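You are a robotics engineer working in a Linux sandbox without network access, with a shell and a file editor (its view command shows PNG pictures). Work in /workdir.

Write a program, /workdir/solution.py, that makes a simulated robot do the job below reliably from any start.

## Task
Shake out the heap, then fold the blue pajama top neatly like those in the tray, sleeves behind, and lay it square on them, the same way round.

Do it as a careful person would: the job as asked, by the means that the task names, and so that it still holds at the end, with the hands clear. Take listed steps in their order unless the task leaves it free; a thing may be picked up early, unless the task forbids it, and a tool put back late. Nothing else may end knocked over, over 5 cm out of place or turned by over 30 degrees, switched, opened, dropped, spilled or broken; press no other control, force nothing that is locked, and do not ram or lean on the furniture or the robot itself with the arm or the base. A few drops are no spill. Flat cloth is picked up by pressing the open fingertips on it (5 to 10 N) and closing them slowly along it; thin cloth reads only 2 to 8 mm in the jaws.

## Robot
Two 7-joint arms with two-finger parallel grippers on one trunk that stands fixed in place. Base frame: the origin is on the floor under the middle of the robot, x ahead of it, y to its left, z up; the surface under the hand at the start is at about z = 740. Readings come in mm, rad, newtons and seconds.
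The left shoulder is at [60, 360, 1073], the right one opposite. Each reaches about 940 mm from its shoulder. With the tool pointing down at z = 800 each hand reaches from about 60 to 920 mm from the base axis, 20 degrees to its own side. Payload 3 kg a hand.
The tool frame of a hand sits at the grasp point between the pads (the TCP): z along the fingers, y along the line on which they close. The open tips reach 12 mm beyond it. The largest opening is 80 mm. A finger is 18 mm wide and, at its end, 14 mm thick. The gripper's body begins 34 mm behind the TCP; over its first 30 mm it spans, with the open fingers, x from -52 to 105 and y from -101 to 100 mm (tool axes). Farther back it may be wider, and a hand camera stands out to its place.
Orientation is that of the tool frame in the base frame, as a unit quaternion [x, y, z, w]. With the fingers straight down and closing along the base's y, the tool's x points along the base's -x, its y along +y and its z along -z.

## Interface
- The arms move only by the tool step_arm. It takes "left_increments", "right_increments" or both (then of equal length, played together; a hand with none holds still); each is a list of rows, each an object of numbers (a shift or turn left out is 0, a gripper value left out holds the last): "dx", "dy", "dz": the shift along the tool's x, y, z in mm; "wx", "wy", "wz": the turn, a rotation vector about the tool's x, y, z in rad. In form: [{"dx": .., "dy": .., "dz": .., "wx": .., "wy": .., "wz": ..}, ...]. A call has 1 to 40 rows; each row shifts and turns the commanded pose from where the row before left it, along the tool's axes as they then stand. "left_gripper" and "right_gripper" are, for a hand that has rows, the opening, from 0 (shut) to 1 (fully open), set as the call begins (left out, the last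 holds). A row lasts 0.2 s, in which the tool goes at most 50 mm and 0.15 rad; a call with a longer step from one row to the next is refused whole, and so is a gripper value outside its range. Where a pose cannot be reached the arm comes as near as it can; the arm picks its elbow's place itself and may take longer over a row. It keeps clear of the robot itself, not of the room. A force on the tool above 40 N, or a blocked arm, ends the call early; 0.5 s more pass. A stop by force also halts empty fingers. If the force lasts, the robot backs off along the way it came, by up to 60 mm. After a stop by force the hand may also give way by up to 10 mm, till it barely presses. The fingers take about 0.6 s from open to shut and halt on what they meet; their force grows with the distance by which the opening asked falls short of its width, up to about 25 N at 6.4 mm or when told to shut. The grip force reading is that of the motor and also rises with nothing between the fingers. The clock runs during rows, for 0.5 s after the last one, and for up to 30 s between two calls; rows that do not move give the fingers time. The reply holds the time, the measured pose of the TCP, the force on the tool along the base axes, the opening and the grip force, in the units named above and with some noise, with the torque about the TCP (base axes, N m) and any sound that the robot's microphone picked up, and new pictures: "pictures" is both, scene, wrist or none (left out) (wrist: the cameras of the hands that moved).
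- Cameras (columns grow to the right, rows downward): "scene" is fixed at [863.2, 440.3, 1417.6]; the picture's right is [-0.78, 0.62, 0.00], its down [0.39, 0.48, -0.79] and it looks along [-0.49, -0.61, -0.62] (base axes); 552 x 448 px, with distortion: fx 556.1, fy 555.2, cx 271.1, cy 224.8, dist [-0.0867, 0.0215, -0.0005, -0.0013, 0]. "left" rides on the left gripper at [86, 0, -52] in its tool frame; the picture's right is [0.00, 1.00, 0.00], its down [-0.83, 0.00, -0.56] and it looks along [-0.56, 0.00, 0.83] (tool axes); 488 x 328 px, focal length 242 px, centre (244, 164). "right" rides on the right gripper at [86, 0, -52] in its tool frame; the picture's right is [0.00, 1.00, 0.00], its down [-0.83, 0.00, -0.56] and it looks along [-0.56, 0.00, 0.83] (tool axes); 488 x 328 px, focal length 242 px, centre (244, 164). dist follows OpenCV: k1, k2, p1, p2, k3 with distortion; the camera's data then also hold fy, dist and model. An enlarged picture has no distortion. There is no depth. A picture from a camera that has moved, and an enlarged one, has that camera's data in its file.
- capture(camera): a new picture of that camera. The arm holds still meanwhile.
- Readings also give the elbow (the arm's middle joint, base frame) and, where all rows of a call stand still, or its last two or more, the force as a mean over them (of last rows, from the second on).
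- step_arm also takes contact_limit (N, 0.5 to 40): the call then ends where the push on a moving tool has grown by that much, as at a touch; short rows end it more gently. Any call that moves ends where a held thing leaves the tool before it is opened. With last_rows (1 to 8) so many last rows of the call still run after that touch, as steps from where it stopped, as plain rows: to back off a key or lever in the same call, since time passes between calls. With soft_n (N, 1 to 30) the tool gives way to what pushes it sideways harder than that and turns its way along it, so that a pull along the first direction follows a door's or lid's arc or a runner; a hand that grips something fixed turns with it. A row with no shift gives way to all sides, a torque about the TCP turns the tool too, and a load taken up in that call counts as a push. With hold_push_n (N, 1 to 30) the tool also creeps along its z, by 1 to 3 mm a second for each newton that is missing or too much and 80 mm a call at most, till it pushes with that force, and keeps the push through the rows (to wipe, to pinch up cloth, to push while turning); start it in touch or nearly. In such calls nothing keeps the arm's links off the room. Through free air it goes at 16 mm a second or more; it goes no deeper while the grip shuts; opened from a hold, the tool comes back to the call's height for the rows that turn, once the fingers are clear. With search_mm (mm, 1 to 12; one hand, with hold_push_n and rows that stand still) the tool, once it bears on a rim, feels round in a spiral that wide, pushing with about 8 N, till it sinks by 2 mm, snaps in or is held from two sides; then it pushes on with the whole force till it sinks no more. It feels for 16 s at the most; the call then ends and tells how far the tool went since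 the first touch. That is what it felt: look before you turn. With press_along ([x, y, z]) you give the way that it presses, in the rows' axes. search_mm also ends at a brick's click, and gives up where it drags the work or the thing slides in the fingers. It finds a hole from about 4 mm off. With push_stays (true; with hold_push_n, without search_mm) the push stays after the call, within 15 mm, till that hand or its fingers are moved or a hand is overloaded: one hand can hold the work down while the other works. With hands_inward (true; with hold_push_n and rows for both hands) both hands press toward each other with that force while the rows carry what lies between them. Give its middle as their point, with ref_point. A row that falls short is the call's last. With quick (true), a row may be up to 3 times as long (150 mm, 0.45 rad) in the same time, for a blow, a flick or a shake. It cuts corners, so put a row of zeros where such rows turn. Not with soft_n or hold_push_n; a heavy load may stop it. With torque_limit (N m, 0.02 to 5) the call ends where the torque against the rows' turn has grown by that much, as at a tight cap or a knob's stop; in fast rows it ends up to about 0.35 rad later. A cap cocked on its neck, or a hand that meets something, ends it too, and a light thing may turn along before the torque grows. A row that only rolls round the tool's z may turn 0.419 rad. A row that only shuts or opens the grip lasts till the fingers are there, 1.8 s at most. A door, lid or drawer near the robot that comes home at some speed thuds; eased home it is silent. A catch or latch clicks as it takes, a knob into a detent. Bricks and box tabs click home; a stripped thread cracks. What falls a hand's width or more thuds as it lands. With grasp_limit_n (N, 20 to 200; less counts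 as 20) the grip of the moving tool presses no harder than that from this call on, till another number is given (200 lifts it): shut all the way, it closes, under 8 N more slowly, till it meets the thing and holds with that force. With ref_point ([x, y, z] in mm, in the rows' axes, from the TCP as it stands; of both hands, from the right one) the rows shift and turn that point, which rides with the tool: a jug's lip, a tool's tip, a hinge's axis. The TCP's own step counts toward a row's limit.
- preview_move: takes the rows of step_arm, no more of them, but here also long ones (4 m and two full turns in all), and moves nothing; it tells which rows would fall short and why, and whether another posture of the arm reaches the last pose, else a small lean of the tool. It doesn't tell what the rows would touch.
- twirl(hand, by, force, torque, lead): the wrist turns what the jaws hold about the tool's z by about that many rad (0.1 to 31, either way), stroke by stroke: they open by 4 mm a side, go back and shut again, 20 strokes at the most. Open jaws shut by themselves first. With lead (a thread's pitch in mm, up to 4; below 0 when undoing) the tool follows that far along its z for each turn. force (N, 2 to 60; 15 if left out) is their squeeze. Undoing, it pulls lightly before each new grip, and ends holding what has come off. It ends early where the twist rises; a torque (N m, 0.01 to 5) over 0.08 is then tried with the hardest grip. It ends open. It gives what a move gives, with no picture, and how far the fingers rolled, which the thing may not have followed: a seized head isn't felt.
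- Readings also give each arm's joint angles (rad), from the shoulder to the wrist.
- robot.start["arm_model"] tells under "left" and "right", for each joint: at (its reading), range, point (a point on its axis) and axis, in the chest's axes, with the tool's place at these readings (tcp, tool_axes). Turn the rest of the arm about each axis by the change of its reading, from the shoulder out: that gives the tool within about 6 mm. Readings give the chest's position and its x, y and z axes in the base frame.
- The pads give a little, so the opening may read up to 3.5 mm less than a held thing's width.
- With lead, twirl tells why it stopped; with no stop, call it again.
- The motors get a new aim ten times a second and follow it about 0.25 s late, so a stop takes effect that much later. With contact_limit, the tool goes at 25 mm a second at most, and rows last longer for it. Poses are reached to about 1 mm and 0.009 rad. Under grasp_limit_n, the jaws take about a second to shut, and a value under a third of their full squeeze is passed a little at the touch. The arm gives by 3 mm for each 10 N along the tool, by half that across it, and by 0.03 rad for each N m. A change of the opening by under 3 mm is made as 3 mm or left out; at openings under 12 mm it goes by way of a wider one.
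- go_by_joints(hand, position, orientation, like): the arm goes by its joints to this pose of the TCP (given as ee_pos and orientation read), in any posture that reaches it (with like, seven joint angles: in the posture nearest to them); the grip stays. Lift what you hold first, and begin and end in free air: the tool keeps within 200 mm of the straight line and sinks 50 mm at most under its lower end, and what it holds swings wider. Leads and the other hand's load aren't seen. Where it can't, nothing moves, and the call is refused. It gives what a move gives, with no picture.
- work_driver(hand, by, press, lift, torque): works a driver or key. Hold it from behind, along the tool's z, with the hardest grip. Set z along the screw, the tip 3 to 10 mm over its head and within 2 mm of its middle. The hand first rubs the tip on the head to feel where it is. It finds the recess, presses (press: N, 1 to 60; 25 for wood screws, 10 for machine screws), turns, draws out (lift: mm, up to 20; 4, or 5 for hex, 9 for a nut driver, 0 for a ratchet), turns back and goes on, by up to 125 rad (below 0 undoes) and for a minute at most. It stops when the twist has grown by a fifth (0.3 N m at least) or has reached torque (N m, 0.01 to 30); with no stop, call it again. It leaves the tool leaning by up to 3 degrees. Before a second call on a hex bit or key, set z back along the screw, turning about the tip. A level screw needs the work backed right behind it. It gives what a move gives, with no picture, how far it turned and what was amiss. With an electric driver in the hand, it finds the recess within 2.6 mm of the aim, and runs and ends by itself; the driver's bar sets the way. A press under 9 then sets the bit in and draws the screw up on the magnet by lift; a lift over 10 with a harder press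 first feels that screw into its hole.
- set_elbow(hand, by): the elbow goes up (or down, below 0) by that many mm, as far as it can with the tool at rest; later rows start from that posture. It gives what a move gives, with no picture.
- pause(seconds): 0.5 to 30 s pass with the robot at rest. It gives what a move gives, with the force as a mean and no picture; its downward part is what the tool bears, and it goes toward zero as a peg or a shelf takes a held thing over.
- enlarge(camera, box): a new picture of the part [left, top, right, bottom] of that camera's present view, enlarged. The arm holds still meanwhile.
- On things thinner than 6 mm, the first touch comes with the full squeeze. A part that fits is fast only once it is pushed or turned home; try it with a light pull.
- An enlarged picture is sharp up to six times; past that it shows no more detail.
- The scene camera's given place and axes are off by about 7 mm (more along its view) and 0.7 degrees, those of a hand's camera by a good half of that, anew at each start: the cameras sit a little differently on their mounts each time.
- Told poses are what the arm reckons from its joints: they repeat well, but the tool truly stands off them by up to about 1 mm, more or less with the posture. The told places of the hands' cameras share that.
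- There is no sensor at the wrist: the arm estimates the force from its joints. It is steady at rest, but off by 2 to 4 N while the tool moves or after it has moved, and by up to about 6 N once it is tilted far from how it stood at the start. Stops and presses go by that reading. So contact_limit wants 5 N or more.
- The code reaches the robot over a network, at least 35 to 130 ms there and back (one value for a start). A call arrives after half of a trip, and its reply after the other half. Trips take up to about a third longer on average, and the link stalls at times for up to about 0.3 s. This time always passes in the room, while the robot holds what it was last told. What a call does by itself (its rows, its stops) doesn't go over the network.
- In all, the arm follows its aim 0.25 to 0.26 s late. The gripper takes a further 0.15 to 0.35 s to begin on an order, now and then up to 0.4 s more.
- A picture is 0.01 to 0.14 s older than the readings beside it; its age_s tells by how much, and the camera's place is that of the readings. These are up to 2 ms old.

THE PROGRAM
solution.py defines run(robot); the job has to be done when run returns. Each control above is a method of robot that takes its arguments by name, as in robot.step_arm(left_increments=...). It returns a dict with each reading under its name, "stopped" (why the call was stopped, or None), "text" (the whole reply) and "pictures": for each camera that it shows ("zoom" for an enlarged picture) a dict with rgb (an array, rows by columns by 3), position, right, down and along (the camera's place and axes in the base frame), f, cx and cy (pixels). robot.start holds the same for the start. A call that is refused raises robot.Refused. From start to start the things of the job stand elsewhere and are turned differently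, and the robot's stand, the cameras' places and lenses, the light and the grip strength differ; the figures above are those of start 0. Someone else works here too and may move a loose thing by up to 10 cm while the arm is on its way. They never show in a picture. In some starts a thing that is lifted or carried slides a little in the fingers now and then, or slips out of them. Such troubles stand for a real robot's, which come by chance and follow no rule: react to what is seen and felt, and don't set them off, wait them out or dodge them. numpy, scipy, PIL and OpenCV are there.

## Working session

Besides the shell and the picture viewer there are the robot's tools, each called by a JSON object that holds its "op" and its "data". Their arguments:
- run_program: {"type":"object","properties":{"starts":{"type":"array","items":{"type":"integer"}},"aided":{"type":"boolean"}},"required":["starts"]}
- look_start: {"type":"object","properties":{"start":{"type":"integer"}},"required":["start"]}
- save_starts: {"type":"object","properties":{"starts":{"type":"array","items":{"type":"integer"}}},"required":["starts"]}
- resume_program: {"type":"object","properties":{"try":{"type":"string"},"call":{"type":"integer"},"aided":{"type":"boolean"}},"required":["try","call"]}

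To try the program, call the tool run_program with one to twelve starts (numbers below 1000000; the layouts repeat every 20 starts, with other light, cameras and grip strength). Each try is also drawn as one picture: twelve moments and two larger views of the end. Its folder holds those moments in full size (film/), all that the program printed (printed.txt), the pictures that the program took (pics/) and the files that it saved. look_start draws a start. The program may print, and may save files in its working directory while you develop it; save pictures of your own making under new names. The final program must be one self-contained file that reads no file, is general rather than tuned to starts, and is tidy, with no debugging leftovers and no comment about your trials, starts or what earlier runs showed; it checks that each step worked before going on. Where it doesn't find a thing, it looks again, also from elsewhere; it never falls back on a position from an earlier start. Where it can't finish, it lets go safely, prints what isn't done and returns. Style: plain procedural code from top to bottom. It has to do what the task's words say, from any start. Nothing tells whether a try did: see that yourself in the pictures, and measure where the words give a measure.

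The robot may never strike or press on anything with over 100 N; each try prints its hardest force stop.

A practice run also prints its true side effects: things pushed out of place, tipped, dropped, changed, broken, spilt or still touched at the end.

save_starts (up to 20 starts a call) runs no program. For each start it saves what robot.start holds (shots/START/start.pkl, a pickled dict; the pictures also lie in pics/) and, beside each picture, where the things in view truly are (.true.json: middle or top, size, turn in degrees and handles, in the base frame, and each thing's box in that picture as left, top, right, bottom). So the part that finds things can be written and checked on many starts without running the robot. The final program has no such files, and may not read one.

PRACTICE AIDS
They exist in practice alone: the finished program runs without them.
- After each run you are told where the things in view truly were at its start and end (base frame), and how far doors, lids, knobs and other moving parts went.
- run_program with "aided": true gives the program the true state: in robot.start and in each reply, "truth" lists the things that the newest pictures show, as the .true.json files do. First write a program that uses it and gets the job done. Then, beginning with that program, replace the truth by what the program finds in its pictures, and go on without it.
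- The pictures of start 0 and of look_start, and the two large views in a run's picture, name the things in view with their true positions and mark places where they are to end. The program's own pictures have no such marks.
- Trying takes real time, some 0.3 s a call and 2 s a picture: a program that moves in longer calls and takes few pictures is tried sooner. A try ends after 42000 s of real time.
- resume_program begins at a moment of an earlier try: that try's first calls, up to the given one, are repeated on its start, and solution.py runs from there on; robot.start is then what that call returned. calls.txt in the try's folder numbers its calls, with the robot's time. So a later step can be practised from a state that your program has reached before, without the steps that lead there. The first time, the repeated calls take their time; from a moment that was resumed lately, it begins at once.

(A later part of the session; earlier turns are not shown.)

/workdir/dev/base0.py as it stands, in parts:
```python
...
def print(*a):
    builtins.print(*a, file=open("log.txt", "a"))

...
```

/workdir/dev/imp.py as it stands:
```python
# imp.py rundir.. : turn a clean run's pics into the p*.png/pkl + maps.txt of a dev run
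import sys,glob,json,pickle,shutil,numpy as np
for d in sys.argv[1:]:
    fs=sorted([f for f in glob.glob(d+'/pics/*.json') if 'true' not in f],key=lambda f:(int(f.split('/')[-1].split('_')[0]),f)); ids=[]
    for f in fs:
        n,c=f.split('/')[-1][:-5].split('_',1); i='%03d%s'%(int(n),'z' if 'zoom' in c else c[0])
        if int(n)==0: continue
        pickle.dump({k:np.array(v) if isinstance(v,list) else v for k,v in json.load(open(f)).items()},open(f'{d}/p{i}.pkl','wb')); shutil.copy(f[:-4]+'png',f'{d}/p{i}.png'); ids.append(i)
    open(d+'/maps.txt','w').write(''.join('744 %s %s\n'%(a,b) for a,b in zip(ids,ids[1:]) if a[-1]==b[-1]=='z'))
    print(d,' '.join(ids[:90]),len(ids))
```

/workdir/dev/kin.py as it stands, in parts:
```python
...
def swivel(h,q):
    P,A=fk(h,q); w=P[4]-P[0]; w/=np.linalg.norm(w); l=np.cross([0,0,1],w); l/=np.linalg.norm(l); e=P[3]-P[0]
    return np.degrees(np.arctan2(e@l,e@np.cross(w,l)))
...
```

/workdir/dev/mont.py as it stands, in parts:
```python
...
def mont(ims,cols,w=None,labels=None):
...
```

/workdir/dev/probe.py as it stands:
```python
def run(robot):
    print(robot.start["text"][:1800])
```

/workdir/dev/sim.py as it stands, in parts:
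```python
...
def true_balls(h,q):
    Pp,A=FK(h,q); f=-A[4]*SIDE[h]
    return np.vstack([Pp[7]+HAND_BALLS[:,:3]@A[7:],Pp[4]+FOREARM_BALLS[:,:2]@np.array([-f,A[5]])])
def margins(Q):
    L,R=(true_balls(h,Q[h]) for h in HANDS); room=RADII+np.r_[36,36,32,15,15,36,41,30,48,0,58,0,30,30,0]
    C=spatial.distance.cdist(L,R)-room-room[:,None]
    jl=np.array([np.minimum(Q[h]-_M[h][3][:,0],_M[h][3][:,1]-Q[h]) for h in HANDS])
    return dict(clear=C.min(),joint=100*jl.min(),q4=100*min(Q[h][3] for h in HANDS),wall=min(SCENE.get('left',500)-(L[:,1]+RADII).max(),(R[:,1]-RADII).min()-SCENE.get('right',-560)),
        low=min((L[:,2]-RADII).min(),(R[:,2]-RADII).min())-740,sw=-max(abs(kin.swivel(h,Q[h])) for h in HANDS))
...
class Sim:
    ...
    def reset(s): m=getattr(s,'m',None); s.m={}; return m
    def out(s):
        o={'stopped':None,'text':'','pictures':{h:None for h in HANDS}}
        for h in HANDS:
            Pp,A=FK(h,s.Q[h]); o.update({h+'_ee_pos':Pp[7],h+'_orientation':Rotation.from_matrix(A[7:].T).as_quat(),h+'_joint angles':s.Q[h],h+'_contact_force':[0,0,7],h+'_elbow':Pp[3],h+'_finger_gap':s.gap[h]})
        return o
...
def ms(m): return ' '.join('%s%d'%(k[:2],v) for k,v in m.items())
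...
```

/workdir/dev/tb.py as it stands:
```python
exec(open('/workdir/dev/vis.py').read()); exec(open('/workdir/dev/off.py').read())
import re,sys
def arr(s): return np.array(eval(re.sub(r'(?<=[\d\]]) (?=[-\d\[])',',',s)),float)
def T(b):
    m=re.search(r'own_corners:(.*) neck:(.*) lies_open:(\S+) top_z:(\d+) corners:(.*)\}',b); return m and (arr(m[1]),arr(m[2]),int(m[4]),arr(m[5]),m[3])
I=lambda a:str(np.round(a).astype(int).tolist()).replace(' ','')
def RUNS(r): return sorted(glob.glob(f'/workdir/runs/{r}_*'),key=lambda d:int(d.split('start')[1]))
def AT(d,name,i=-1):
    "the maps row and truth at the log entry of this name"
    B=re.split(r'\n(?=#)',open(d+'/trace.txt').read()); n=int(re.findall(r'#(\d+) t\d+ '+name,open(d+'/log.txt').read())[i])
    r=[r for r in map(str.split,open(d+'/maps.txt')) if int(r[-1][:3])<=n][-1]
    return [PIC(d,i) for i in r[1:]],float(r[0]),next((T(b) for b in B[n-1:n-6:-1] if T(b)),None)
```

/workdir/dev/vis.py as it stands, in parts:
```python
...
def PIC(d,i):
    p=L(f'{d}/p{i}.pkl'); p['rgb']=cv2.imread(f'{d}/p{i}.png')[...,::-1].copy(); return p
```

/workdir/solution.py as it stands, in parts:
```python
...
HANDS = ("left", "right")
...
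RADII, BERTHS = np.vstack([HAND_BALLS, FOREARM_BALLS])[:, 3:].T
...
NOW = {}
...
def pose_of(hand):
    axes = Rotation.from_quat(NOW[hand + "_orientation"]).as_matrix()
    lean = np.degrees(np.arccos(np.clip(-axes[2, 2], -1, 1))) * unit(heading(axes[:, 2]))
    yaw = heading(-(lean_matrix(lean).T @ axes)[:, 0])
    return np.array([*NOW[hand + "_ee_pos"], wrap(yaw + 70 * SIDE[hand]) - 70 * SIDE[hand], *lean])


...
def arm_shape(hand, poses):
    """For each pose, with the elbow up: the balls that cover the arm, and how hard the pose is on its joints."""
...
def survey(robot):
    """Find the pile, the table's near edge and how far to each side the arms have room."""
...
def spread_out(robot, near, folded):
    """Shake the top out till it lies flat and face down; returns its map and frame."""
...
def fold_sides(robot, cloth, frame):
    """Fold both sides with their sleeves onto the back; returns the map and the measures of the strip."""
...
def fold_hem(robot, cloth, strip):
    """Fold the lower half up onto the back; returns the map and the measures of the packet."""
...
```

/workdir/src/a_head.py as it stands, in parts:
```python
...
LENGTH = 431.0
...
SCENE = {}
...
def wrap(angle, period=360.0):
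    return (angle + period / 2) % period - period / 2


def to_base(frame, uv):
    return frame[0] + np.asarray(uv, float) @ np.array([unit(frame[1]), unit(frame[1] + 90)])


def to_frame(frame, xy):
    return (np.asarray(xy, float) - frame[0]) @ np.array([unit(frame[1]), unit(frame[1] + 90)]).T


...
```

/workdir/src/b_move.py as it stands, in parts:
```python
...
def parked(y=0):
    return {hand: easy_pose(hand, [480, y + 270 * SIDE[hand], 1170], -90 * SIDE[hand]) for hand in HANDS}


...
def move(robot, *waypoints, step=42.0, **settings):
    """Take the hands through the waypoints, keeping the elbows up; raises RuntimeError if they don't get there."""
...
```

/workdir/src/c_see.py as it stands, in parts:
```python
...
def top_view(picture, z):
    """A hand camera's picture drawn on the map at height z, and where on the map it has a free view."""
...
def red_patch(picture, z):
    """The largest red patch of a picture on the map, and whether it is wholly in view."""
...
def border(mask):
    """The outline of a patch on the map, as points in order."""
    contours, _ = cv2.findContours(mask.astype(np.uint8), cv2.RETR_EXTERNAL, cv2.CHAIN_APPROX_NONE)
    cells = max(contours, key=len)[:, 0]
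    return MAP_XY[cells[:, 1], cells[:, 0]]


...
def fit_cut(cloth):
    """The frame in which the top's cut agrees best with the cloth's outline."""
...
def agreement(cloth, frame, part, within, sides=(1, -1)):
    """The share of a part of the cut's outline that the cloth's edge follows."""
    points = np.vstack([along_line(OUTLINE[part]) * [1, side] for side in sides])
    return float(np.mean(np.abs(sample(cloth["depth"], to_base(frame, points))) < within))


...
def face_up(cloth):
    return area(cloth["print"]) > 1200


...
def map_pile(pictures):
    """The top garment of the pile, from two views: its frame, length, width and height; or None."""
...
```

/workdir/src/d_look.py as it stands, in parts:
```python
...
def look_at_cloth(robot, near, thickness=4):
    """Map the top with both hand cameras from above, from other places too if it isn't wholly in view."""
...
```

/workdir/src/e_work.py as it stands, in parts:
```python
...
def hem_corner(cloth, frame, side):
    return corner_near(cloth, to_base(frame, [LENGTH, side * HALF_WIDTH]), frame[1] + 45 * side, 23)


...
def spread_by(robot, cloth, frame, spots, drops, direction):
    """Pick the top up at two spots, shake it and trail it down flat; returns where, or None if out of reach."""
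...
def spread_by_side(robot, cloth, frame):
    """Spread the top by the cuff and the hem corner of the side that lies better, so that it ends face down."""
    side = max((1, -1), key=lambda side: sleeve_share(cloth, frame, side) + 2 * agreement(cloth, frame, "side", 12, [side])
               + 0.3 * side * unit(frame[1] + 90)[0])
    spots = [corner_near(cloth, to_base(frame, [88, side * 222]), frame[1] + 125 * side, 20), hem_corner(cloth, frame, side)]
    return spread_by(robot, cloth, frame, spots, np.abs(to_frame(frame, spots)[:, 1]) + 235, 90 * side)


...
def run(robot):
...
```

```bash
cd /workdir; cat > dev/rp.py <<'E'
# replay helpers: plan from a clean run's pictures with the offline arm simulator
import sys
exec(open('/workdir/dev/tb.py').read()); exec(open('/workdir/dev/sim.py').read()); W={}; S={'t':''}
np.set_printoptions(suppress=True,linewidth=200,precision=1)
def note(*a): print(*[I(x) if isinstance(x,np.ndarray) else round(x,1) if isinstance(x,float) else {k:np.round(v,1).tolist() for k,v in x.items() if k in('length','width','excess','middle','top','edge','left','right')} if isinstance(x,dict) else x for x in a])
class Feed(Sim):
    def __init__(s,d,ids=None):
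        super().__init__(int(d.split('start')[1])%20); s.d=d
        s.ids=ids or sorted([f.split('/p')[-1][:-4] for f in glob.glob(d+'/p[0-9]*.pkl')],key=lambda i:(int(i[:-1]),i))
    def capture(s,camera): return dict(s.out(),pictures={camera:PIC(s.d,s.ids.pop(0))})
    def enlarge(s,camera,box): return dict(s.out(),pictures={'zoom':PIC(s.d,s.ids.pop(0))})
    def step_arm(s,**kw):
        o=super().step_arm(**kw)
        if kw.get('pictures')=='wrist': o['pictures']={h:PIC(s.d,s.ids.pop(0)) for h in HANDS}
        return o
    def skip(s,n): s.ids=[i for i in s.ids if int(i[:-1])>=n]
E
cat > /tmp/t.py <<'E'
exec(open('/workdir/dev/rp.py').read())
r=Feed('runs/020_start2008'); survey(r); c,f=spread_out(r,np.array([560,0]),False); c,s=fold_sides(r,c,f); print(s['frame'])
_pc=plan_course
def plan_course(*a,**k):
    co=_pc(*a,**k)
    for p in co:
        L,R=(arm_shape(h,p[h][None])[0][0] for h in HANDS); C=spatial.distance.cdist(L,R)-RADII-RADII[:,None]; D=C-BERTHS-BERTHS[:,None]
        print('  ',I(p['left']),I(p['right']),'gap %.0f'%C.min(),np.unravel_index(C.argmin(),C.shape),'berth %.0f'%D.min(),I(np.unravel_index(D.argmin(),D.shape)))
    return co
_l=r.log
def log(**m):
    _l(**m); L,R=(true_balls(h,r.Q[h]) for h in HANDS); C=spatial.distance.cdist(L,R)-RADII-RADII[:,None]; NOW.update(r.out())
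    print('     ',I(pose_of('left')),np.round(r.Q['left'],2).tolist(),np.round(r.Q['right'],2).tolist(),'gap %.0f'%C.min(),I(np.unravel_index(C.argmin(),C.shape)),ms(margins(r.Q)))
r.log=log
fold_hem(r,c,s)
E
python3 /tmp/t.py | sed 's/np.int64//g' | cut -c1-250 | awk 'NR<24 || NR%2==0'; cp dev/probe.py solution.py
```

```text
scene {'edge': 280.0, 'right': -765.0, 'left': 498.0}
state (array([700.9, -48. ]), np.float64(-132.6128013108255)) 27016.0 268.0 0.0 0.0 0.2 0 0 0
plan 0.1 ((0), (14)) [[663,-124,754,-71,4,-12],[739,-303,754,109,-4,10]]
state (array([159.8,  26.2]), np.float64(-2.1854032799023457)) 88728.0 0.0 1.0 0.9 0.0 0 1 0
plan 0.5 ((10), (0)) [[572,147,754,-18,3,-1],[565,-127,754,149,-10,6]]
spread (array([432., 280.]), np.float64(-60.0)) [[409,136],[408,-136]]
state (array([426.1, 289.9]), np.float64(-59.098312538532525)) 132260.0 0.0 1.0 1.0 1.0 0 1 1
plan 0.1 ((0), (3)) [[337,94,754,-59,-2,3],[516,-136,754,121,0,0]]
half (array([418.3, 280.3]), np.float64(-58.832092064741545)) 84.0
plan 1.1 ((0), (4)) [[661,253,754,-59,0,-1],[744,5,754,126,5,-7]]
strip {'middle': [542.2, 100.4], 'length': 423.0, 'width': 170.2, 'excess': 9.3}
(array([438.4, 284.7]), np.float64(-60.599083238624985))
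plan 3.0 ((0), (10)) [[698,-43,753,-147,-14,-10],[589,-111,753,25,16,8]]
   [698,-43,753,-147,-14,-10] [589,-111,753,25,16,8] gap 76 ((2), (2)) berth 12 [2,2]
   [684,-14,828,-147,-16,-21] [574,-85,831,25,16,8] gap 87 ((2), (2)) berth 23 [2,2]
   [645,54,877,-147,-14,-22] [534,-15,883,25,16,11] gap 88 ((2), (2)) berth 24 [2,2]
   [590,152,883,-147,-13,-22] [477,86,888,25,16,13] gap 88 ((2), (2)) berth 24 [2,2]
   [551,219,842,-147,-13,-21] [438,156,846,25,14,17] gap 87 ((2), (2)) berth 23 [2,2]
   [537,243,777,-147,-16,-12] [423,183,777,25,12,19] gap 83 ((2), (2)) berth 18 [8,6]
   [522,270,773,-147,-14,-13] [409,208,773,25,9,22] gap 80 ((2), (2)) berth 15 [8,6]
   [552,285,874,-147,-7,-14] [378,194,873,25,5,16] gap 121 ((8), (6)) berth 32 [8,6]
      [574,250,1143,-95,-1,6] [0.2, -0.08, 0.05, 1.97, -0.1, 1.3, -1.39] [0.52, 0.1, 0.06, 1.75, -0.12, 1.33, -0.86] gap 151 [7,7] cl79 jo106 q4175 wa52 lo426 sw0
      [588,222,1115,-100,-3,5] [0.21, 0.0, 0.06, 1.94, -0.07, 1.27, -1.45] [0.51, 0.08, 0.05, 1.86, -0.12, 1.21, -0.76] gap 146 [7,7] cl70 jo110 q4185 wa62 lo399 sw0
      [602,194,1088,-106,-4,3] [0.23, 0.09, 0.08, 1.89, -0.04, 1.24, -1.52] [0.51, 0.07, 0.05, 1.95, -0.11, 1.09, -0.66] gap 143 [7,7] cl64 jo108 q4189 wa73 lo371 sw0
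      [630,138,1034,-116,-7,0] [0.25, 0.29, 0.12, 1.77, 0.01, 1.19, -1.66] [0.49, 0.07, 0.03, 2.11, -0.11, 0.86, -0.47] gap 139 [2,2] cl59 jo92 q4176 wa95 lo314 sw-2
      [659,82,979,-126,-9,-3] [0.27, 0.5, 0.17, 1.59, 0.04, 1.18, -1.81] [0.48, 0.11, 0.01, 2.24, -0.1, 0.62, -0.28] gap 122 [2,2] cl52 jo79 q4159 wa116 lo254 sw-4
      [687,26,925,-137,-12,-7] [0.29, 0.75, 0.22, 1.34, 0.05, 1.2, -1.95] [0.48, 0.19, -0.02, 2.33, -0.07, 0.37, -0.11] gap 115 [2,2] cl51 jo70 q4133 wa136 lo191 sw-8
      [715,-31,870,-147,-14,-10] [0.34, 1.09, 0.26, 0.9, 0.04, 1.32, -2.1] [0.46, 0.31, -0.02, 2.39, 0.02, 0.13, -0.0] gap 119 [2,2] cl55 jo64 q489 wa159 lo129 sw-13
      [703,-39,814,-147,-14,-10] [0.35, 1.13, 0.26, 0.96, 0.04, 1.21, -2.1] [0.45, 0.48, -0.01, 2.31, 0.02, 0.04, -0.01] gap 91 [2,2] cl26 jo59 q495 wa168 lo74 sw-13
      [698,-43,761,-147,-14,-10] [0.37, 1.22, 0.25, 0.93, 0.03, 1.15, -2.11] [0.45, 0.64, -0.0, 2.23, 0.02, -0.04, -0.01] gap 76 [2,2] cl12 jo50 q492 wa175 lo21 sw-13
      [698,-43,761,-147,-14,-10] [0.37, 1.22, 0.25, 0.93, 0.03, 1.15, -2.11] [0.45, 0.64, -0.0, 2.23, 0.02, -0.04, -0.01] gap 76 [2,2] cl12 jo50 q492 wa175 lo21 sw-13
      [694,-35,778,-147,-15,-13] [0.32, 1.14, 0.28, 1.05, 0.06, 1.1, -2.14] [0.46, 0.59, -0.0, 2.25, 0.03, -0.01, -0.0] gap 79 [2,2] cl15 jo56 q4105 wa162 lo35 sw-14
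      [687,-21,811,-147,-16,-19] [0.23, 1.02, 0.35, 1.23, 0.13, 1.04, -2.21] [0.49, 0.49, -0.01, 2.28, 0.04, 0.06, 0.02] gap 84 [2,2] cl20 jo63 q4123 wa134 lo62 sw-16
      [676,0,838,-147,-16,-22] [0.15, 0.9, 0.39, 1.4, 0.19, 0.99, -2.27] [0.54, 0.42, -0.02, 2.31, 0.04, 0.1, 0.06] gap 87 [2,2] cl23 jo68 q4140 wa111 lo85 sw-17
      [660,27,857,-147,-15,-22] [0.08, 0.78, 0.41, 1.57, 0.21, 0.94, -2.31] [0.62, 0.37, -0.04, 2.32, 0.03, 0.13, 0.13] gap 88 [2,2] cl23 jo70 q4156 wa94 lo105 sw-16
      [645,54,877,-147,-14,-22] [0.02, 0.67, 0.42, 1.71, 0.25, 0.91, -2.36] [0.7, 0.32, -0.07, 2.32, 0.01, 0.16, 0.2] gap 88 [2,2] cl24 jo71 q4170 wa78 lo126 sw-14
      [626,87,879,-147,-14,-22] [-0.04, 0.59, 0.43, 1.84, 0.28, 0.88, -2.42] [0.79, 0.33, -0.09, 2.3, -0.01, 0.16, 0.28] gap 88 [2,2] cl24 jo73 q4183 wa65 lo128 sw-13
      [608,119,881,-147,-14,-22] [-0.1, 0.51, 0.44, 1.95, 0.31, 0.86, -2.48] [0.86, 0.35, -0.1, 2.28, -0.02, 0.17, 0.36] gap 88 [2,2] cl23 jo74 q4195 wa53 lo130 sw-12
      [590,152,883,-147,-13,-22] [-0.15, 0.44, 0.45, 2.05, 0.34, 0.85, -2.54] [0.94, 0.36, -0.12, 2.24, -0.04, 0.19, 0.44] gap 88 [2,2] cl23 jo76 q4205 wa43 lo133 sw-10
      [574,179,867,-147,-13,-22] [-0.19, 0.41, 0.44, 2.13, 0.35, 0.81, -2.6] [0.96, 0.42, -0.08, 2.21, -0.01, 0.15, 0.46] gap 87 [2,2] cl23 jo72 q4213 wa35 lo117 sw-9
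      [559,206,851,-147,-13,-21] [-0.22, 0.4, 0.43, 2.2, 0.35, 0.77, -2.66] [0.97, 0.49, -0.05, 2.16, 0.01, 0.11, 0.49] gap 87 [2,2] cl22 jo68 q4216 wa27 lo102 sw-9
      [548,225,826,-147,-14,-19] [-0.21, 0.42, 0.39, 2.24, 0.3, 0.73, -2.65] [0.98, 0.57, -0.03, 2.12, 0.03, 0.07, 0.5] gap 86 [2,2] cl21 jo64 q4211 wa24 lo79 sw-9
      [541,237,793,-147,-15,-14] [-0.16, 0.48, 0.33, 2.23, 0.21, 0.69, -2.59] [0.99, 0.66, -0.01, 2.06, 0.04, 0.02, 0.51] gap 84 [2,2] cl19 jo59 q4206 wa27 lo49 sw-8
      [537,243,777,-147,-16,-12] [-0.13, 0.52, 0.3, 2.22, 0.16, 0.68, -2.56] [0.99, 0.71, -0.0, 2.03, 0.04, 0.0, 0.52] gap 83 [2,2] cl18 jo57 q4203 wa30 lo34 sw-8
      [522,270,773,-147,-14,-13] [-0.19, 0.48, 0.31, 2.31, 0.19, 0.6, -2.64] [0.92, 0.75, 0.1, 1.98, 0.05, 0.0, 0.5] gap 80 [2,2] cl16 jo57 q4198 wa15 lo31 sw-8
      [534,276,813,-147,-11,-13] [-0.22, 0.38, 0.33, 2.33, 0.22, 0.64, -2.66] [0.93, 0.63, 0.1, 2.04, 0.06, 0.12, 0.51] gap 101 [2,2] cl24 jo69 q4204 wa16 lo75 sw-6
      [546,282,853,-147,-8,-13] [-0.25, 0.29, 0.35, 2.34, 0.24, 0.67, -2.68] [0.94, 0.51, 0.11, 2.08, 0.07, 0.24, 0.53] gap 118 [8,5] cl29 jo70 q4207 wa19 lo119 sw-5
      [551,283,900,-142,-6,-12] [-0.23, 0.17, 0.34, 2.34, 0.23, 0.74, -2.55] [0.88, 0.38, 0.13, 2.12, 0.05, 0.4, 0.42] gap 120 [8,6] cl31 jo69 q4211 wa29 lo170 sw-3
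      [549,279,954,-132,-5,-8] [-0.2, 0.05, 0.33, 2.33, 0.17, 0.85, -2.29] [0.77, 0.24, 0.15, 2.13, 0.03, 0.61, 0.15] gap 124 [8,6] cl35 jo70 q4212 wa43 lo229 sw-2
      [547,276,1008,-121,-4,-4] [-0.19, -0.06, 0.34, 2.29, 0.11, 0.96, -2.04] [0.69, 0.14, 0.14, 2.09, 0.01, 0.82, -0.12] gap 136 [8,6] cl47 jo74 q4209 wa53 lo288 sw-1
      [545,272,1062,-111,-2,0] [-0.19, -0.14, 0.36, 2.23, 0.06, 1.08, -1.8] [0.64, 0.07, 0.11, 2.01, -0.02, 1.03, -0.4] gap 153 [6,6] cl64 jo80 q4201 wa61 lo346 sw-3
      [543,268,1116,-100,-1,4] [-0.2, -0.19, 0.38, 2.15, 0.01, 1.21, -1.58] [0.59, 0.04, 0.08, 1.89, -0.07, 1.23, -0.67] gap 153 [7,7] cl77 jo89 q4189 wa68 lo399 sw-4
      [542,264,1170,-90,0,8] [-0.21, -0.22, 0.42, 2.04, -0.05, 1.33, -1.36] [0.55, 0.05, 0.04, 1.73, -0.12, 1.43, -0.96] gap 159 [7,7] cl89 jo99 q4173 wa73 lo453 sw-6
```

{"op": "resume_program", "data": {"try": "020_start2008", "call": 94}}

```text
start 2008: the program ran to its end; ended at 137 s after 0 calls; force stops 0; side effects: pajama top is still touched; picture: runs/022_start2008/film.png
truly, at the start (base frame, mm): blue pajama top middle [704.0, -213.0, 772.0], its own corners (two of the hem, then the upper outer ends) [[625.0, -205.0, 741.0], [698.0, -209.0, 741.0], [738.0, -318.0, 741.0], [662.0, -129.0, 741.0]], the middle of its top edge [784.0, -249.0, 745.0], 21% lying open; folded red pajama top middle [476.0, -488.0, 776.0], turned -92.0 degrees; folded yellow pajama top middle [475.0, -499.0, 755.0], turned -94.0 degrees; valet tray middle [475.0, -493.0, 747.0], turned -93.0 degrees
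truly, at the end (base frame, mm): blue pajama top middle [505.0, 148.0, 765.0], its own corners (two of the hem, then the upper outer ends) [[515.0, 193.0, 852.0], [448.0, 177.0, 858.0], [459.0, 127.0, 751.0], [537.0, 167.0, 755.0]], the middle of its top edge [431.0, 244.0, 743.0], 27% lying open
clock: 136.7
left_ee_pos: [552.4, 214.6, 840.1]
left_orientation: [0.937, 0.276, -0.161, 0.144]
left_contact_force: [2.2, 0.6, -0.4]
left_wrist_torque: [-0.02, 0.35, 0.01]
left_finger_gap: 4.4
left_grip_force: 21.1
left_joint angles: [-0.529, 0.485, 0.71, 2.239, 0.14, 0.707, -2.532]
left_elbow: [262.0, 415.9, 1324.0]
right_ee_pos: [439.3, 151.3, 842.0]
right_orientation: [-0.21, 0.959, 0.119, 0.148]
right_contact_force: [1.0, 1.6, -1.2]
right_wrist_torque: [-0.24, 0.09, 0.02]
right_finger_gap: 4.8
right_grip_force: 21.4
right_joint angles: [0.836, 0.527, 0.065, 2.135, -0.291, 0.103, 0.738]
right_elbow: [210.1, -185.9, 1304.8]
left joints allow a turn about the tool's z of: [1.92, -4.887]
right joints allow a turn about the tool's z of: [2.443, -5.061]
the left forearm leant on something, up to 17 N
chest position: [0.1, -0.0, 1073.2]
chest axes: [[1.0, 0.0, -0.0001], [0.0, 1.0, 0.0002], [0.0001, -0.0002, 1.0]]
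stops so far: 1
stopped in row 22 (left hand): the arm was blocked (forearm on something outside); the commanded pose is now the measured one
```

```bash
cd /workdir; cp dev/solution_019.py solution.py
```

```text
(no output)
```

```bash
cd /workdir; cat > /tmp/t.py <<'E'
exec(open('/workdir/dev/rp.py').read())
q=np.array([-0.529, 0.485, 0.71, 2.239, 0.14, 0.707, -2.532]); print('contact: y+r',I(true_balls('left',q)[:,1]+RADII),'swivel',kin.swivel('left',q)); print(I(true_balls('left',q)))
print('plan model',I(arm_shape('left',np.array([[552,214,840,-147,-13,-21.]]))[0][0][:,1]+RADII))
# real swivel and wall margins by phase in the dev runs
for d in sum([RUNS(r) for r in ('013','014','015','016','017')],[]):
    log=open(d+'/log.txt').read(); B=re.split(r'\n(?=#)',open(d+'/trace.txt').read()); sc=re.search(r'scene .*',log)[0]
    wl,wr=[float(re.search(n+r':(-?\d+)',sc)[1]) for n in ('left','right')]; best=[(999,),(999,)]
    for n,b in enumerate(B):
        qs=re.findall(r' q(\[.*?\]) el',b)
        if len(qs)==2:
            L,R=(true_balls(h,np.array(eval(x))) for h,x in zip(HANDS,qs))
            a=wl-(L[:,1]+RADII); c=R[:,1]-RADII-wr
            best[0]=min(best[0],(int(a.min()),n+1,int(a.argmin()))); best[1]=min(best[1],(int(c.min()),n+1,int(c.argmin())))
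    if min(best[0][0],best[1][0])<50: print(d[-12:],wl,wr,best,[m for m in re.findall(r'#(\d+) t\d+ (half|strip|packet|carry)',log)])
E
python3 /tmp/t.py; cd runs; grep -n -B3 "would meet" 017_start8/trace.txt | cut -c1-230 | head -40
```

```text
contact: y+r [330,214,289,301,314,314,337,354,348,425,355,438,437,443,525] swivel 17.729680715022205
[[526,296,884],[607,180,910],[568,241,905],[631,275,857],[629,288,926],[582,264,962],[596,285,1016],[606,302,1059],[513,296,1045],[512,370,1016],[471,325,1120],[466,403,1099],[429,382,1183],[387,383,1268],[341,415,1351]]
plan model [329,213,288,299,313,312,335,352,330,411,316,401,379,363,422]
/013_start21 686.0 -491.0 [(141, 40, 9), (-48, 117, 14)] [('62', 'half'), ('76', 'strip'), ('93', 'packet'), ('102', 'carry')]
/013_start24 648.0 -650.0 [(75, 40, 9), (44, 115, 3)] [('62', 'half'), ('77', 'strip'), ('93', 'packet'), ('102', 'carry')]
/013_start28 498.0 -767.0 [(-23, 87, 14), (46, 123, 3)] [('66', 'half'), ('80', 'strip'), ('97', 'packet'), ('106', 'carry')]
/013_start29 634.0 -625.0 [(127, 40, 9), (37, 119, 14)] [('63', 'half'), ('78', 'strip'), ('93', 'packet'), ('103', 'carry')]
/013_start32 654.0 -695.0 [(120, 130, 14), (36, 121, 7)] [('67', 'half'), ('81', 'strip'), ('97', 'packet'), ('106', 'carry')]
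/013_start35 686.0 -576.0 [(143, 40, 9), (12, 122, 14)] [('62', 'half'), ('76', 'strip'), ('97', 'packet'), ('106', 'carry')]
/013_start37 686.0 -520.0 [(57, 40, 9), (36, 118, 3)] [('62', 'half'), ('76', 'strip'), ('92', 'packet'), ('101', 'carry')]
/013_start39 686.0 -467.0 [(31, 40, 9), (-19, 7, 14)] [('62', 'half'), ('76', 'strip'), ('92', 'packet'), ('101', 'carry')]
s/014_start5 586.0 -639.0 [(31, 40, 9), (39, 134, 7)] [('79', 'half'), ('93', 'strip'), ('108', 'packet'), ('117', 'carry')]
/014_start11 678.0 -581.0 [(123, 40, 9), (9, 116, 14)] [('62', 'half'), ('76', 'strip'), ('91', 'packet'), ('100', 'carry')]
/014_start13 588.0 -680.0 [(34, 40, 9), (167, 5, 0)] []
/014_start14 642.0 -714.0 [(97, 40, 9), (27, 127, 14)] [('79', 'half'), ('93', 'strip'), ('108', 'packet'), ('117', 'carry')]
/014_start17 686.0 -519.0 [(114, 40, 9), (-16, 135, 14)] [('78', 'half'), ('93', 'strip'), ('109', 'packet'), ('118', 'carry')]
s/015_start1 686.0 -498.0 [(56, 41, 9), (9, 7, 14)] [('63', 'half'), ('77', 'strip'), ('94', 'packet'), ('103', 'carry')]
s/015_start4 640.0 -650.0 [(36, 40, 9), (42, 115, 3)] [('62', 'half'), ('77', 'strip'), ('93', 'packet'), ('102', 'carry')]
s/015_start7 592.0 -631.0 [(75, 41, 9), (43, 113, 3)] [('63', 'half'), ('77', 'strip'), ('93', 'packet'), ('102', 'carry')]
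s/015_start8 498.0 -773.0 [(-28, 87, 14), (55, 118, 3)] [('65', 'half'), ('79', 'strip'), ('94', 'packet'), ('103', 'carry')]
/015_start12 656.0 -691.0 [(140, 40, 9), (22, 116, 7)] [('62', 'half'), ('76', 'strip'), ('91', 'packet'), ('100', 'carry')]
/015_start13 588.0 -679.0 [(39, 41, 9), (48, 119, 3)] [('63', 'half'), ('78', 'strip'), ('94', 'packet'), ('103', 'carry')]
/015_start16 644.0 -719.0 [(77, 85, 14), (28, 118, 7)] [('63', 'half'), ('77', 'strip'), ('94', 'packet'), ('103', 'carry')]
/015_start17 686.0 -520.0 [(41, 40, 9), (19, 121, 14)] [('62', 'half'), ('76', 'strip'), ('95', 'packet'), ('104', 'carry')]
/015_start18 686.0 -584.0 [(131, 41, 9), (12, 117, 14)] [('64', 'half'), ('78', 'strip'), ('93', 'packet'), ('102', 'carry')]
/015_start19 686.0 -471.0 [(89, 41, 9), (-2, 1, 14)] [('63', 'half'), ('77', 'strip'), ('95', 'packet'), ('104', 'carry')]
s/016_start0 638.0 -656.0 [(121, 40, 9), (37, 118, 7)] [('62', 'half'), ('76', 'strip'), ('91', 'packet'), ('100', 'carry')]
s/016_start3 594.0 -729.0 [(78, 40, 9), (46, 120, 3)] [('63', 'half'), ('78', 'strip'), ('94', 'packet'), ('103', 'carry')]
s/016_start4 640.0 -650.0 [(36, 40, 9), (42, 116, 3)] [('62', 'half'), ('76', 'strip'), ('93', 'packet'), ('102', 'carry')]
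s/016_start5 586.0 -639.0 [(31, 40, 9), (10, 118, 7)] [('62', 'half'), ('77', 'strip'), ('93', 'packet'), ('102', 'carry')]
s/016_start6 686.0 -602.0 [(137, 41, 9), (42, 118, 14)] [('63', 'half'), ('77', 'strip'), ('92', 'packet'), ('101', 'carry')]
/016_start11 680.0 -581.0 [(125, 40, 9), (21, 115, 14)] [('62', 'half'), ('76', 'strip'), ('91', 'packet'), ('100', 'carry')]
/016_start12 656.0 -691.0 [(140, 40, 9), (11, 118, 7)] [('62', 'half'), ('76', 'strip'), ('91', 'packet'), ('100', 'carry')]
/016_start14 642.0 -714.0 [(126, 42, 9), (31, 120, 3)] [('64', 'half'), ('78', 'strip'), ('96', 'packet'), ('105', 'carry')]
/016_start17 686.0 -520.0 [(103, 41, 9), (31, 7, 14)] [('63', 'half'), ('79', 'strip'), ('96', 'packet'), ('105', 'carry')]
/016_start19 686.0 -472.0 [(89, 40, 9), (-1, 1, 14)] [('62', 'half'), ('76', 'strip'), ('92', 'packet'), ('101', 'carry')]
s/017_start1 686.0 -498.0 [(56, 40, 9), (9, 7, 14)] [('62', 'half'), ('76', 'strip'), ('92', 'packet'), ('101', 'carry')]
s/017_start4 640.0 -650.0 [(34, 44, 9), (43, 119, 3)] [('66', 'half'), ('80', 'strip'), ('97', 'packet'), ('106', 'carry')]
s/017_start7 594.0 -632.0 [(70, 40, 9), (45, 116, 3)] [('63', 'half'), ('77', 'strip'), ('93', 'packet'), ('102', 'carry')]
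s/017_start8 498.0 -773.0 [(-21, 88, 14), (60, 124, 3)] [('66', 'half'), ('80', 'strip'), ('97', 'packet'), ('106', 'carry')]
/017_start12 656.0 -691.0 [(140, 40, 9), (12, 120, 7)] [('62', 'half'), ('76', 'strip'), ('93', 'packet'), ('102', 'carry')]
/017_start13 588.0 -679.0 [(39, 40, 9), (35, 121, 7)] [('62', 'half'), ('77', 'strip'), ('94', 'packet'), ('103', 'carry')]
/017_start15 686.0 -568.0 [(96, 41, 9), (34, 149, 14)] [('80', 'half'), ('95', 'strip'), ('112', 'packet'), ('121', 'carry')]
/017_start16 644.0 -719.0 [(97, 40, 9), (31, 119, 7)] [('62', 'half'), ('76', 'strip'), ('94', 'packet'), ('103', 'carry')]
/017_start17 686.0 -520.0 [(82, 41, 9), (9, 123, 14)] [('63', 'half'), ('79', 'strip'), ('98', 'packet'), ('107', 'carry')]
/017_start18 686.0 -583.0 [(102, 40, 9), (31, 117, 7)] [('62', 'half'), ('76', 'strip'), ('94', 'packet'), ('103', 'carry')]
/017_start19 686.0 -472.0 [(89, 41, 9), (-8, 122, 14)] [('64', 'half'), ('78', 'strip'), ('94', 'packet'), ('103', 'carry')]
```

```bash
cd /workdir/runs; cat > ../dev/seq.py <<'E'
# seq.py rundir firstpic lastpic : durations of the calls of a clean run between two pictures
import sys,glob
d=sys.argv[1]; ids=sorted([f.split('/p')[-1][:-4] for f in glob.glob(d+'/p[0-9]*.pkl')],key=lambda i:(int(i[:-1]),i))
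nums=[int(i[:-1]) for i in ids]; ids=[i for i in ids if nums.count(int(i[:-1]))==1]
t0=0;cur=0;o=''
for l in open(d+'/calls.txt'):
    n,t,_,c=l.split()[:4]; t=float(t)
    if c in('capture','enlarge'): i=ids.pop(0); cur=int(i[:-1]); s='<%s>'%i
    else: s='%s:%s%.1f'%(n,'E'*(c=='set_elbow'),t-t0)
    t0=t
    if int(sys.argv[2])<=cur<=int(sys.argv[3]): o+=' '+s
print(o)
E
python3 ../dev/seq.py 020_start2008 335 436; echo; python3 ../dev/seq.py 020_start2009 666 681; echo;  python3 ../dev/seq.py 020_start2009 928 951; echo; python3 ../dev/seq.py 020_start2009 1079 1200; echo; python3 ../dev/seq.py 020_start2009 40 66
```

```text
 <335l> <336r> 297:1.6 298:0.9 299:1.2 300:2.4 301:3.3 302:1.6 303:1.6 304:1.6 305:1.7 306:1.5 307:1.0 308:4.0 309:5.6 310:2.4 311:4.0 312:1.1 313:1.7 314:0.8 315:1.1 316:3.7 <358l> <359r> 319:2.1 <361l> <362r> 322:2.0 <364l> <365r> <366z> <367z> 327:2.4 <369l> <370r> 330:2.1 <372l> <373r> 333:1.9 <376l> <377r> <378z> <379z> 338:2.8 339:4.3 <382r> 341:1.4 342:0.9 343:1.0 344:0.9 345:1.0 346:5.5 347:0.9 348:2.3 349:1.9 350:1.6 351:1.1 352:3.6 <396l> <397r> 355:1.4 <399l> <400r> 358:2.0 <402l> <403r> <404z> <405z> 363:2.3 <407l> <408r> 366:2.1 <410l> <411r> 369:2.1 <413l> <414r> <415z> <416z> 374:2.8 375:3.6 <419r> 377:1.4 378:1.0 379:0.9 380:1.0 381:0.9 382:2.8 383:1.2 384:4.5 385:2.0 386:3.5 387:1.2 388:1.6 389:2.1 <434l> <435r> <436z>

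 <666z> <667z> 613:5.3 <669l> <670r> 616:1.5 617:1.0 618:1.8 619:1.1 620:1.4 621:1.4 622:4.7 623:2.1 <679l> <680r> <681z>

 <928z> <929z> 869:4.4 <931l> <932r> 872:1.6 873:0.9 874:1.0 875:0.9 876:2.6 877:4.7 878:2.7 879:2.5 880:4.8 881:1.9 882:2.1 883:1.2 884:1.1 885:2.8 886:2.1 <949l> <950r> <951z>

 <1079z> <1080z> 1017:4.0 1018:E1.3 <1083l> <1084r> 1021:1.6 1022:0.9 1023:0.9 1024:5.6 1025:3.5 1026:2.7 1027:1.8 1028:E1.1 1029:4.7 1030:1.2 1031:1.7 1032:2.6 <1098l> <1099r> <1100z> <1101z> 1037:5.2 <1103l> <1104r> 1040:1.6 1041:1.0 1042:5.5 1043:4.3 1044:E1.5 1045:1.1 1046:3.1 1047:2.9 1048:1.1 1049:0.9 1050:2.5 1051:E1.2

 <040z> <042z> 36:4.2 <044l> <045r> 39:1.4 40:1.0 41:0.9 42:1.0 43:0.9 44:5.6 45:3.3 46:2.0 47:2.5 48:4.7 49:6.3 50:2.0 51:2.9 <064l> <065r> <066z>
```

```bash
cd /workdir; python3 dev/imp.py runs/020_start20{00,02,03,05,06,11,13,14,16,19} > /dev/null; cat > /tmp/t.py <<'E'
exec(open('/workdir/dev/rp.py').read())
_n=note
for d in RUNS('020'):
    k=int(d.split('start')[1])
    if k in(2008,2009): continue
    m,h=LAY[k%20]['pile']; f=(m,h+180); o=[str(k)]
    def note(*a):
        p=SCENE.get('pile')
        if a[0] in('scene','carry'): o.append('pile%s %.1f z%d'%(I(to_frame(f,p['middle'])),wrap(p['frame'][1]-f[1]),p['top']))
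        if a[0]=='stray': o.append('s%d'%a[2])
        if a[0]=='packet': o.append('pk%dx%d'%(a[1]['length'],a[1]['width']))
        if a[0]=='final': pk=a[1]; o.append('| t%.0f c%s f%s'%(wrap(pk['frame'][1]-f[1]),I(to_frame(f,pk['frame'][0])+[114,0]),I(to_frame(f,to_base(pk['frame'],[pk['length'],0]))-[114,0])))
        if a[0]=='slide': o.append('>'+I(a[2][:2]))
    r=Feed(d); _p=print; print=lambda *a:None; run(r); print=_p; print(*o,flush=True)
E
python3 /tmp/t.py; cat > /tmp/t2.py <<'E'
exec(open('/workdir/dev/rp.py').read())
_pc=plan_course
def plan_course(*a,**k):
    co=_pc(*a,**k)
    for p in co or []:
        L,R=(arm_shape(h,p[h][None])[0][0] for h in HANDS); C=spatial.distance.cdist(L,R)-RADII-RADII[:,None]; D=C-BERTHS-BERTHS[:,None]
        print('  ',I(p['left']),I(p['right']),'gap %.0f'%C.min(),I(np.unravel_index(C.argmin(),C.shape)),'berth %.0f'%D.min(),I(np.unravel_index(D.argmin(),D.shape)))
    return co
r=Feed('runs/020_start2009'); survey(r)
for n in (926,1098):
    r.skip(n); c=look_at_cloth(r,np.array([500,50])); f=fit_cut(c); print(n,f,face_up(c),[agreement(c,f,p,w) for p,w in (("hem", 18), ("side", 12), ("yoke", 14))]); r.reset()
    ids=list(r.ids)
    try: spread_by(r,c,f,[hem_corner(c,f,s) for s in (1,-1)],[LENGTH-15]*2,0)
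    except RuntimeError as e: print(e)
    print(ms(r.reset())); r.ids=ids
    if n>1000:
        move(r,parked()); r.reset()
        try: spread_by_side(r,c,f)
        except RuntimeError as e: print(e)
        print(ms(r.reset()))
E
python3 /tmp/t2.py | sed 's/np.[a-z]*64//g'
```

```text
2000 pile[-1,-1] 2.0 z784 pk212x173 pile[-1,0] 1.8 z785 s0 s0 | t6 c[4,-24] f[5,2] >[19,24] | t3 c[-3,-13] f[-1,0]
2002 pile[2,1] 1.2 z786 pk214x171 pile[2,1] 0.7 z786 s0 s0 | t-1 c[-2,16] f[-2,13] >[18,-22] | t7 c[-15,-8] f[-16,18]
2003 pile[3,1] 2.3 z784 pk213x172 pile[2,2] 1.6 z783 s0 s0 | t2 c[-4,7] f[3,15] >[13,-13] | t3 c[-8,1] f[-4,12]
2005 pile[6,7] 0.8 z793 pk224x172 pile[7,7] 0.7 z794 s0 s0 | t1 c[5,14] f[10,17] >[13,-13] | t5 c[0,0] f[6,19]
2006 pile[3,-1] 1.1 z790 pk213x179 pile[3,-1] 1.1 z790 s0 s0 | t-0 c[3,-3] f[10,-3] >[8,2] | t-1 c[-2,-1] f[8,-4]
2011 pile[2,0] 1.8 z785 pk213x178 pile[2,0] 1.8 z783 s0 s0 | t5 c[14,-16] f[15,3] >[25,15] | t4 c[3,-12] f[10,3]
2013 pile[2,6] 1.2 z790 pk209x156 pile[1,6] 1.1 z786 s0 s0 | t-1 c[-8,16] f[5,12] >[15,-15] | t3 c[-14,1] f[2,12]
2014 pile[-4,3] 1.2 z788 pk216x170 pile[-4,3] 1.2 z788 s0 s0 | t-5 c[-6,28] f[-4,9] >[21,-28] | t6 c[-17,-11] f[-20,14]
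2016 pile[6,4] 0.7 z789 pk217x163 pile[6,5] 0.7 z788 s0 s0 | t-1 c[25,15] f[16,13] >[30,-16] | t5 c[3,0] f[7,19]
2019 pile[-3,-2] 0.6 z785 pk207x158 pile[-2,-2] 1.3 z784 s0 s0 | t6 c[0,-20] f[3,5] >[15,16] | t4 c[-13,-15] f[-6,1]
scene {'edge': 230.0, 'right': -632.2, 'left': 638.0}
926 (array([541.3, 270.8]), (-101.11751449150387)) False [1.0, 0.5789473684210527, 0.0]
plan 0.6 ((0), (7)) [[593,-148,754,-129,-9,-11],[326,-105,754,62,0,0]]
   [593,-148,754,-129,-9,-11] [326,-105,754,62,0,0] gap 97 [0,0] berth 24 [10,7]
   [593,-149,800,-129,-9,-10] [326,-105,800,62,1,0] gap 98 [0,0] berth 26 [0,0]
   [600,-39,1027,-114,-7,-10] [331,-69,1027,77,1,0] gap 98 [0,0] berth 26 [0,0]
   [598,69,1104,-98,-5,-11] [346,-32,1104,93,1,1] gap 98 [0,0] berth 26 [0,0]
   [586,174,1181,-82,-3,-11] [371,8,1181,109,1,2] gap 100 [0,0] berth 28 [0,0]
   [441,373,1161,-82,-2,-12] [227,206,1161,109,0,4] gap 103 [0,0] berth 26 [10,6]
   [492,302,1101,-82,-1,-12] [278,136,1102,109,1,2] gap 99 [0,0] berth 27 [0,0]
   [585,174,963,-82,0,-12] [371,8,963,109,1,1] gap 98 [0,0] berth 26 [0,0]
   [646,90,864,-82,0,-12] [432,-76,864,109,1,1] gap 98 [0,0] berth 26 [0,0]
   [714,-4,765,-82,1,-12] [501,-170,765,109,0,1] gap 97 [0,0] berth 25 [0,0]
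   [728,-23,765,-82,2,-13] [515,-190,765,109,0,1] gap 97 [0,0] berth 25 [0,0]
   [756,-2,865,-82,2,-12] [487,-211,865,109,0,1] gap 160 [0,0] berth 88 [0,0]
spread (array([372., 244.]), (-54.0)) [[404,130],[411,-139]]
cl2 jo21 q4118 wa97 lo30 sw-11 er0 tr99
1098 (array([357.9, 241.4]), (-45.5526494238016)) False [1.0, 0.6710526315789473, 0.96]
plan 0.1 ((0), (8)) [[735,41,754,-75,3,-9],[556,-143,754,107,-2,7]]
   [735,41,754,-75,3,-9] [556,-143,754,107,-2,7] gap 97 [0,0] berth 25 [0,0]
   [735,41,800,-75,1,-9] [555,-143,800,107,-1,7] gap 98 [0,0] berth 26 [0,0]
   [686,83,1027,-78,0,-9] [497,-91,1027,105,0,7] gap 98 [0,0] berth 26 [0,0]
   [636,126,1104,-80,-1,-9] [439,-39,1104,102,1,7] gap 98 [0,0] berth 26 [0,0]
   [586,168,1181,-83,-1,-9] [381,13,1181,99,1,7] gap 99 [0,0] berth 27 [0,0]
   [442,367,1161,-83,-2,-10] [237,212,1161,99,1,8] gap 102 [0,0] berth 26 [10,6]
   [493,296,1101,-83,-1,-9] [288,141,1101,99,1,7] gap 99 [0,0] berth 27 [0,0]
   [586,168,963,-83,-1,-9] [381,13,963,99,1,7] gap 98 [0,0] berth 26 [0,0]
   [647,84,864,-83,0,-10] [443,-71,864,99,0,6] gap 98 [0,0] berth 26 [0,0]
   [715,-10,765,-83,1,-11] [511,-165,765,99,-1,6] gap 97 [0,0] berth 25 [0,0]
   [729,-29,765,-83,1,-11] [525,-184,765,99,-1,6] gap 97 [0,0] berth 25 [0,0]
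   [757,-8,865,-83,3,-10] [497,-205,865,99,-1,6] gap 156 [0,0] berth 84 [0,0]
spread (array([372., 244.]), (-54.0)) [[409,127],[411,-127]]
cl24 jo50 q4116 wa104 lo36 sw-13 er0 tr99
plan 56.5 ((5), (3)) [[560,-141,753,-189,-19,1],[284,12,754,75,4,12]]
spread (array([336., 220.]), (-48.0)) [[411,-127],[111,-211]]
```

```bash
cd /workdir; cat > /tmp/t.py <<'E'
exec(open('/workdir/dev/rp.py').read())
ims=[];labs=[]
for d,pp in (('runs/020_start2009',('004r','007r')),('runs/020_start2009',('125r','128r')),('runs/020_start2009',('156r','159r')),('runs/020_start2005',None)):
    if pp is None: pp=Feed(d).ids[1:3]
    ps=[PIC(d,i) for i in pp]; pile=map_pile(ps); print(d,pp,pile['top'],pile['middle'],[(p['position'],p['along'],p['age_s']) for p in ps])
    m=LAY[int(d[-2:])%20]['pile'][0]; c=px(m)
    for p,i in zip(ps,pp):
        rgb,_=top_view(p,785); im=np.clip(rgb[...,::-1]*1.3,0,255).astype(np.uint8).copy(); cv2.polylines(im,[px(border(red_patch(p,785)[0]))],True,(0,255,0),1)
        ims.append(cv2.resize(im[c[1]-90:c[1]+90,c[0]-90:c[0]+90],None,fx=2,fy=2)); labs.append(d[-4:]+i)
cv2.imwrite('/tmp/k.png',mont(ims,4,None,labs))
r=Feed('runs/020_start2009'); survey(r); r.skip(1098); c=look_at_cloth(r,np.array([500,50])); f=fit_cut(c); r.ids+=['1098l','1099r','1100z','1101z']
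_l=r.log
def log(**m):
    _l(**m); L,R=(true_balls(h,r.Q[h]) for h in HANDS); C=spatial.distance.cdist(L,R)-RADII-RADII[:,None]; NOW.update(r.out()); S['n']=S.get('n',0)+1
    if S['n']%3==0: print('  ',I(pose_of('left')),I(pose_of('right')),np.round(r.Q['left'],1).tolist(),np.round(r.Q['right'],1).tolist(),'gap %.0f'%C.min(),I(np.unravel_index(C.argmin(),C.shape)),ms(margins(r.Q)))
r.log=log
try: fold_sides(r,c,f)
except RuntimeError as e: print(e)
E
python3 /tmp/t.py | cut -c1-260
```

```text
runs/020_start2009 ('004r', '007r') 774.5844408068743 [ 448.3 -352.2] [(array([ 451.6, -212.3, 1129.6]), array([ 0.1, -0. , -1. ]), 0.024), (array([ 451.3, -373.3, 1129.4]), array([ 0.1,  0. , -1. ]), 0.044)]
runs/020_start2009 ('125r', '128r') 772.0950992544074 [ 447.8 -353. ] [(array([ 454.2, -212.3, 1130.5]), array([ 0.1, -0. , -1. ]), 0.04), (array([ 454.6, -373.3, 1129.6]), array([ 0.1,  0. , -1. ]), 0.05)]
runs/020_start2009 ('156r', '159r') 775.3733194985791 [ 448.5 -352.7] [(array([ 454.2, -214.5, 1128.6]), array([ 0.1,  0. , -1. ]), 0.031), (array([ 455.4, -372.2, 1130.2]), array([ 0.1,  0. , -1. ]), 0.03)]
runs/020_start2005 ['004r', '007r'] 793.3160922994971 [ 473.7 -364.1] [(array([ 475.5, -225.2, 1135.4]), array([ 0.1, -0. , -1. ]), 0.031), (array([ 477.1, -388.1, 1134.7]), array([ 0.1,  0. , -1. ]), 0.024)]
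scene {'edge': 230.0, 'right': -632.2, 'left': 638.0}
plan 9.5 (np.int64(5), np.int64(22)) [[553,-139,753,-86,-1,-18],[280,4,754,192,8,1]]
the edge to be folded is out of reach
```

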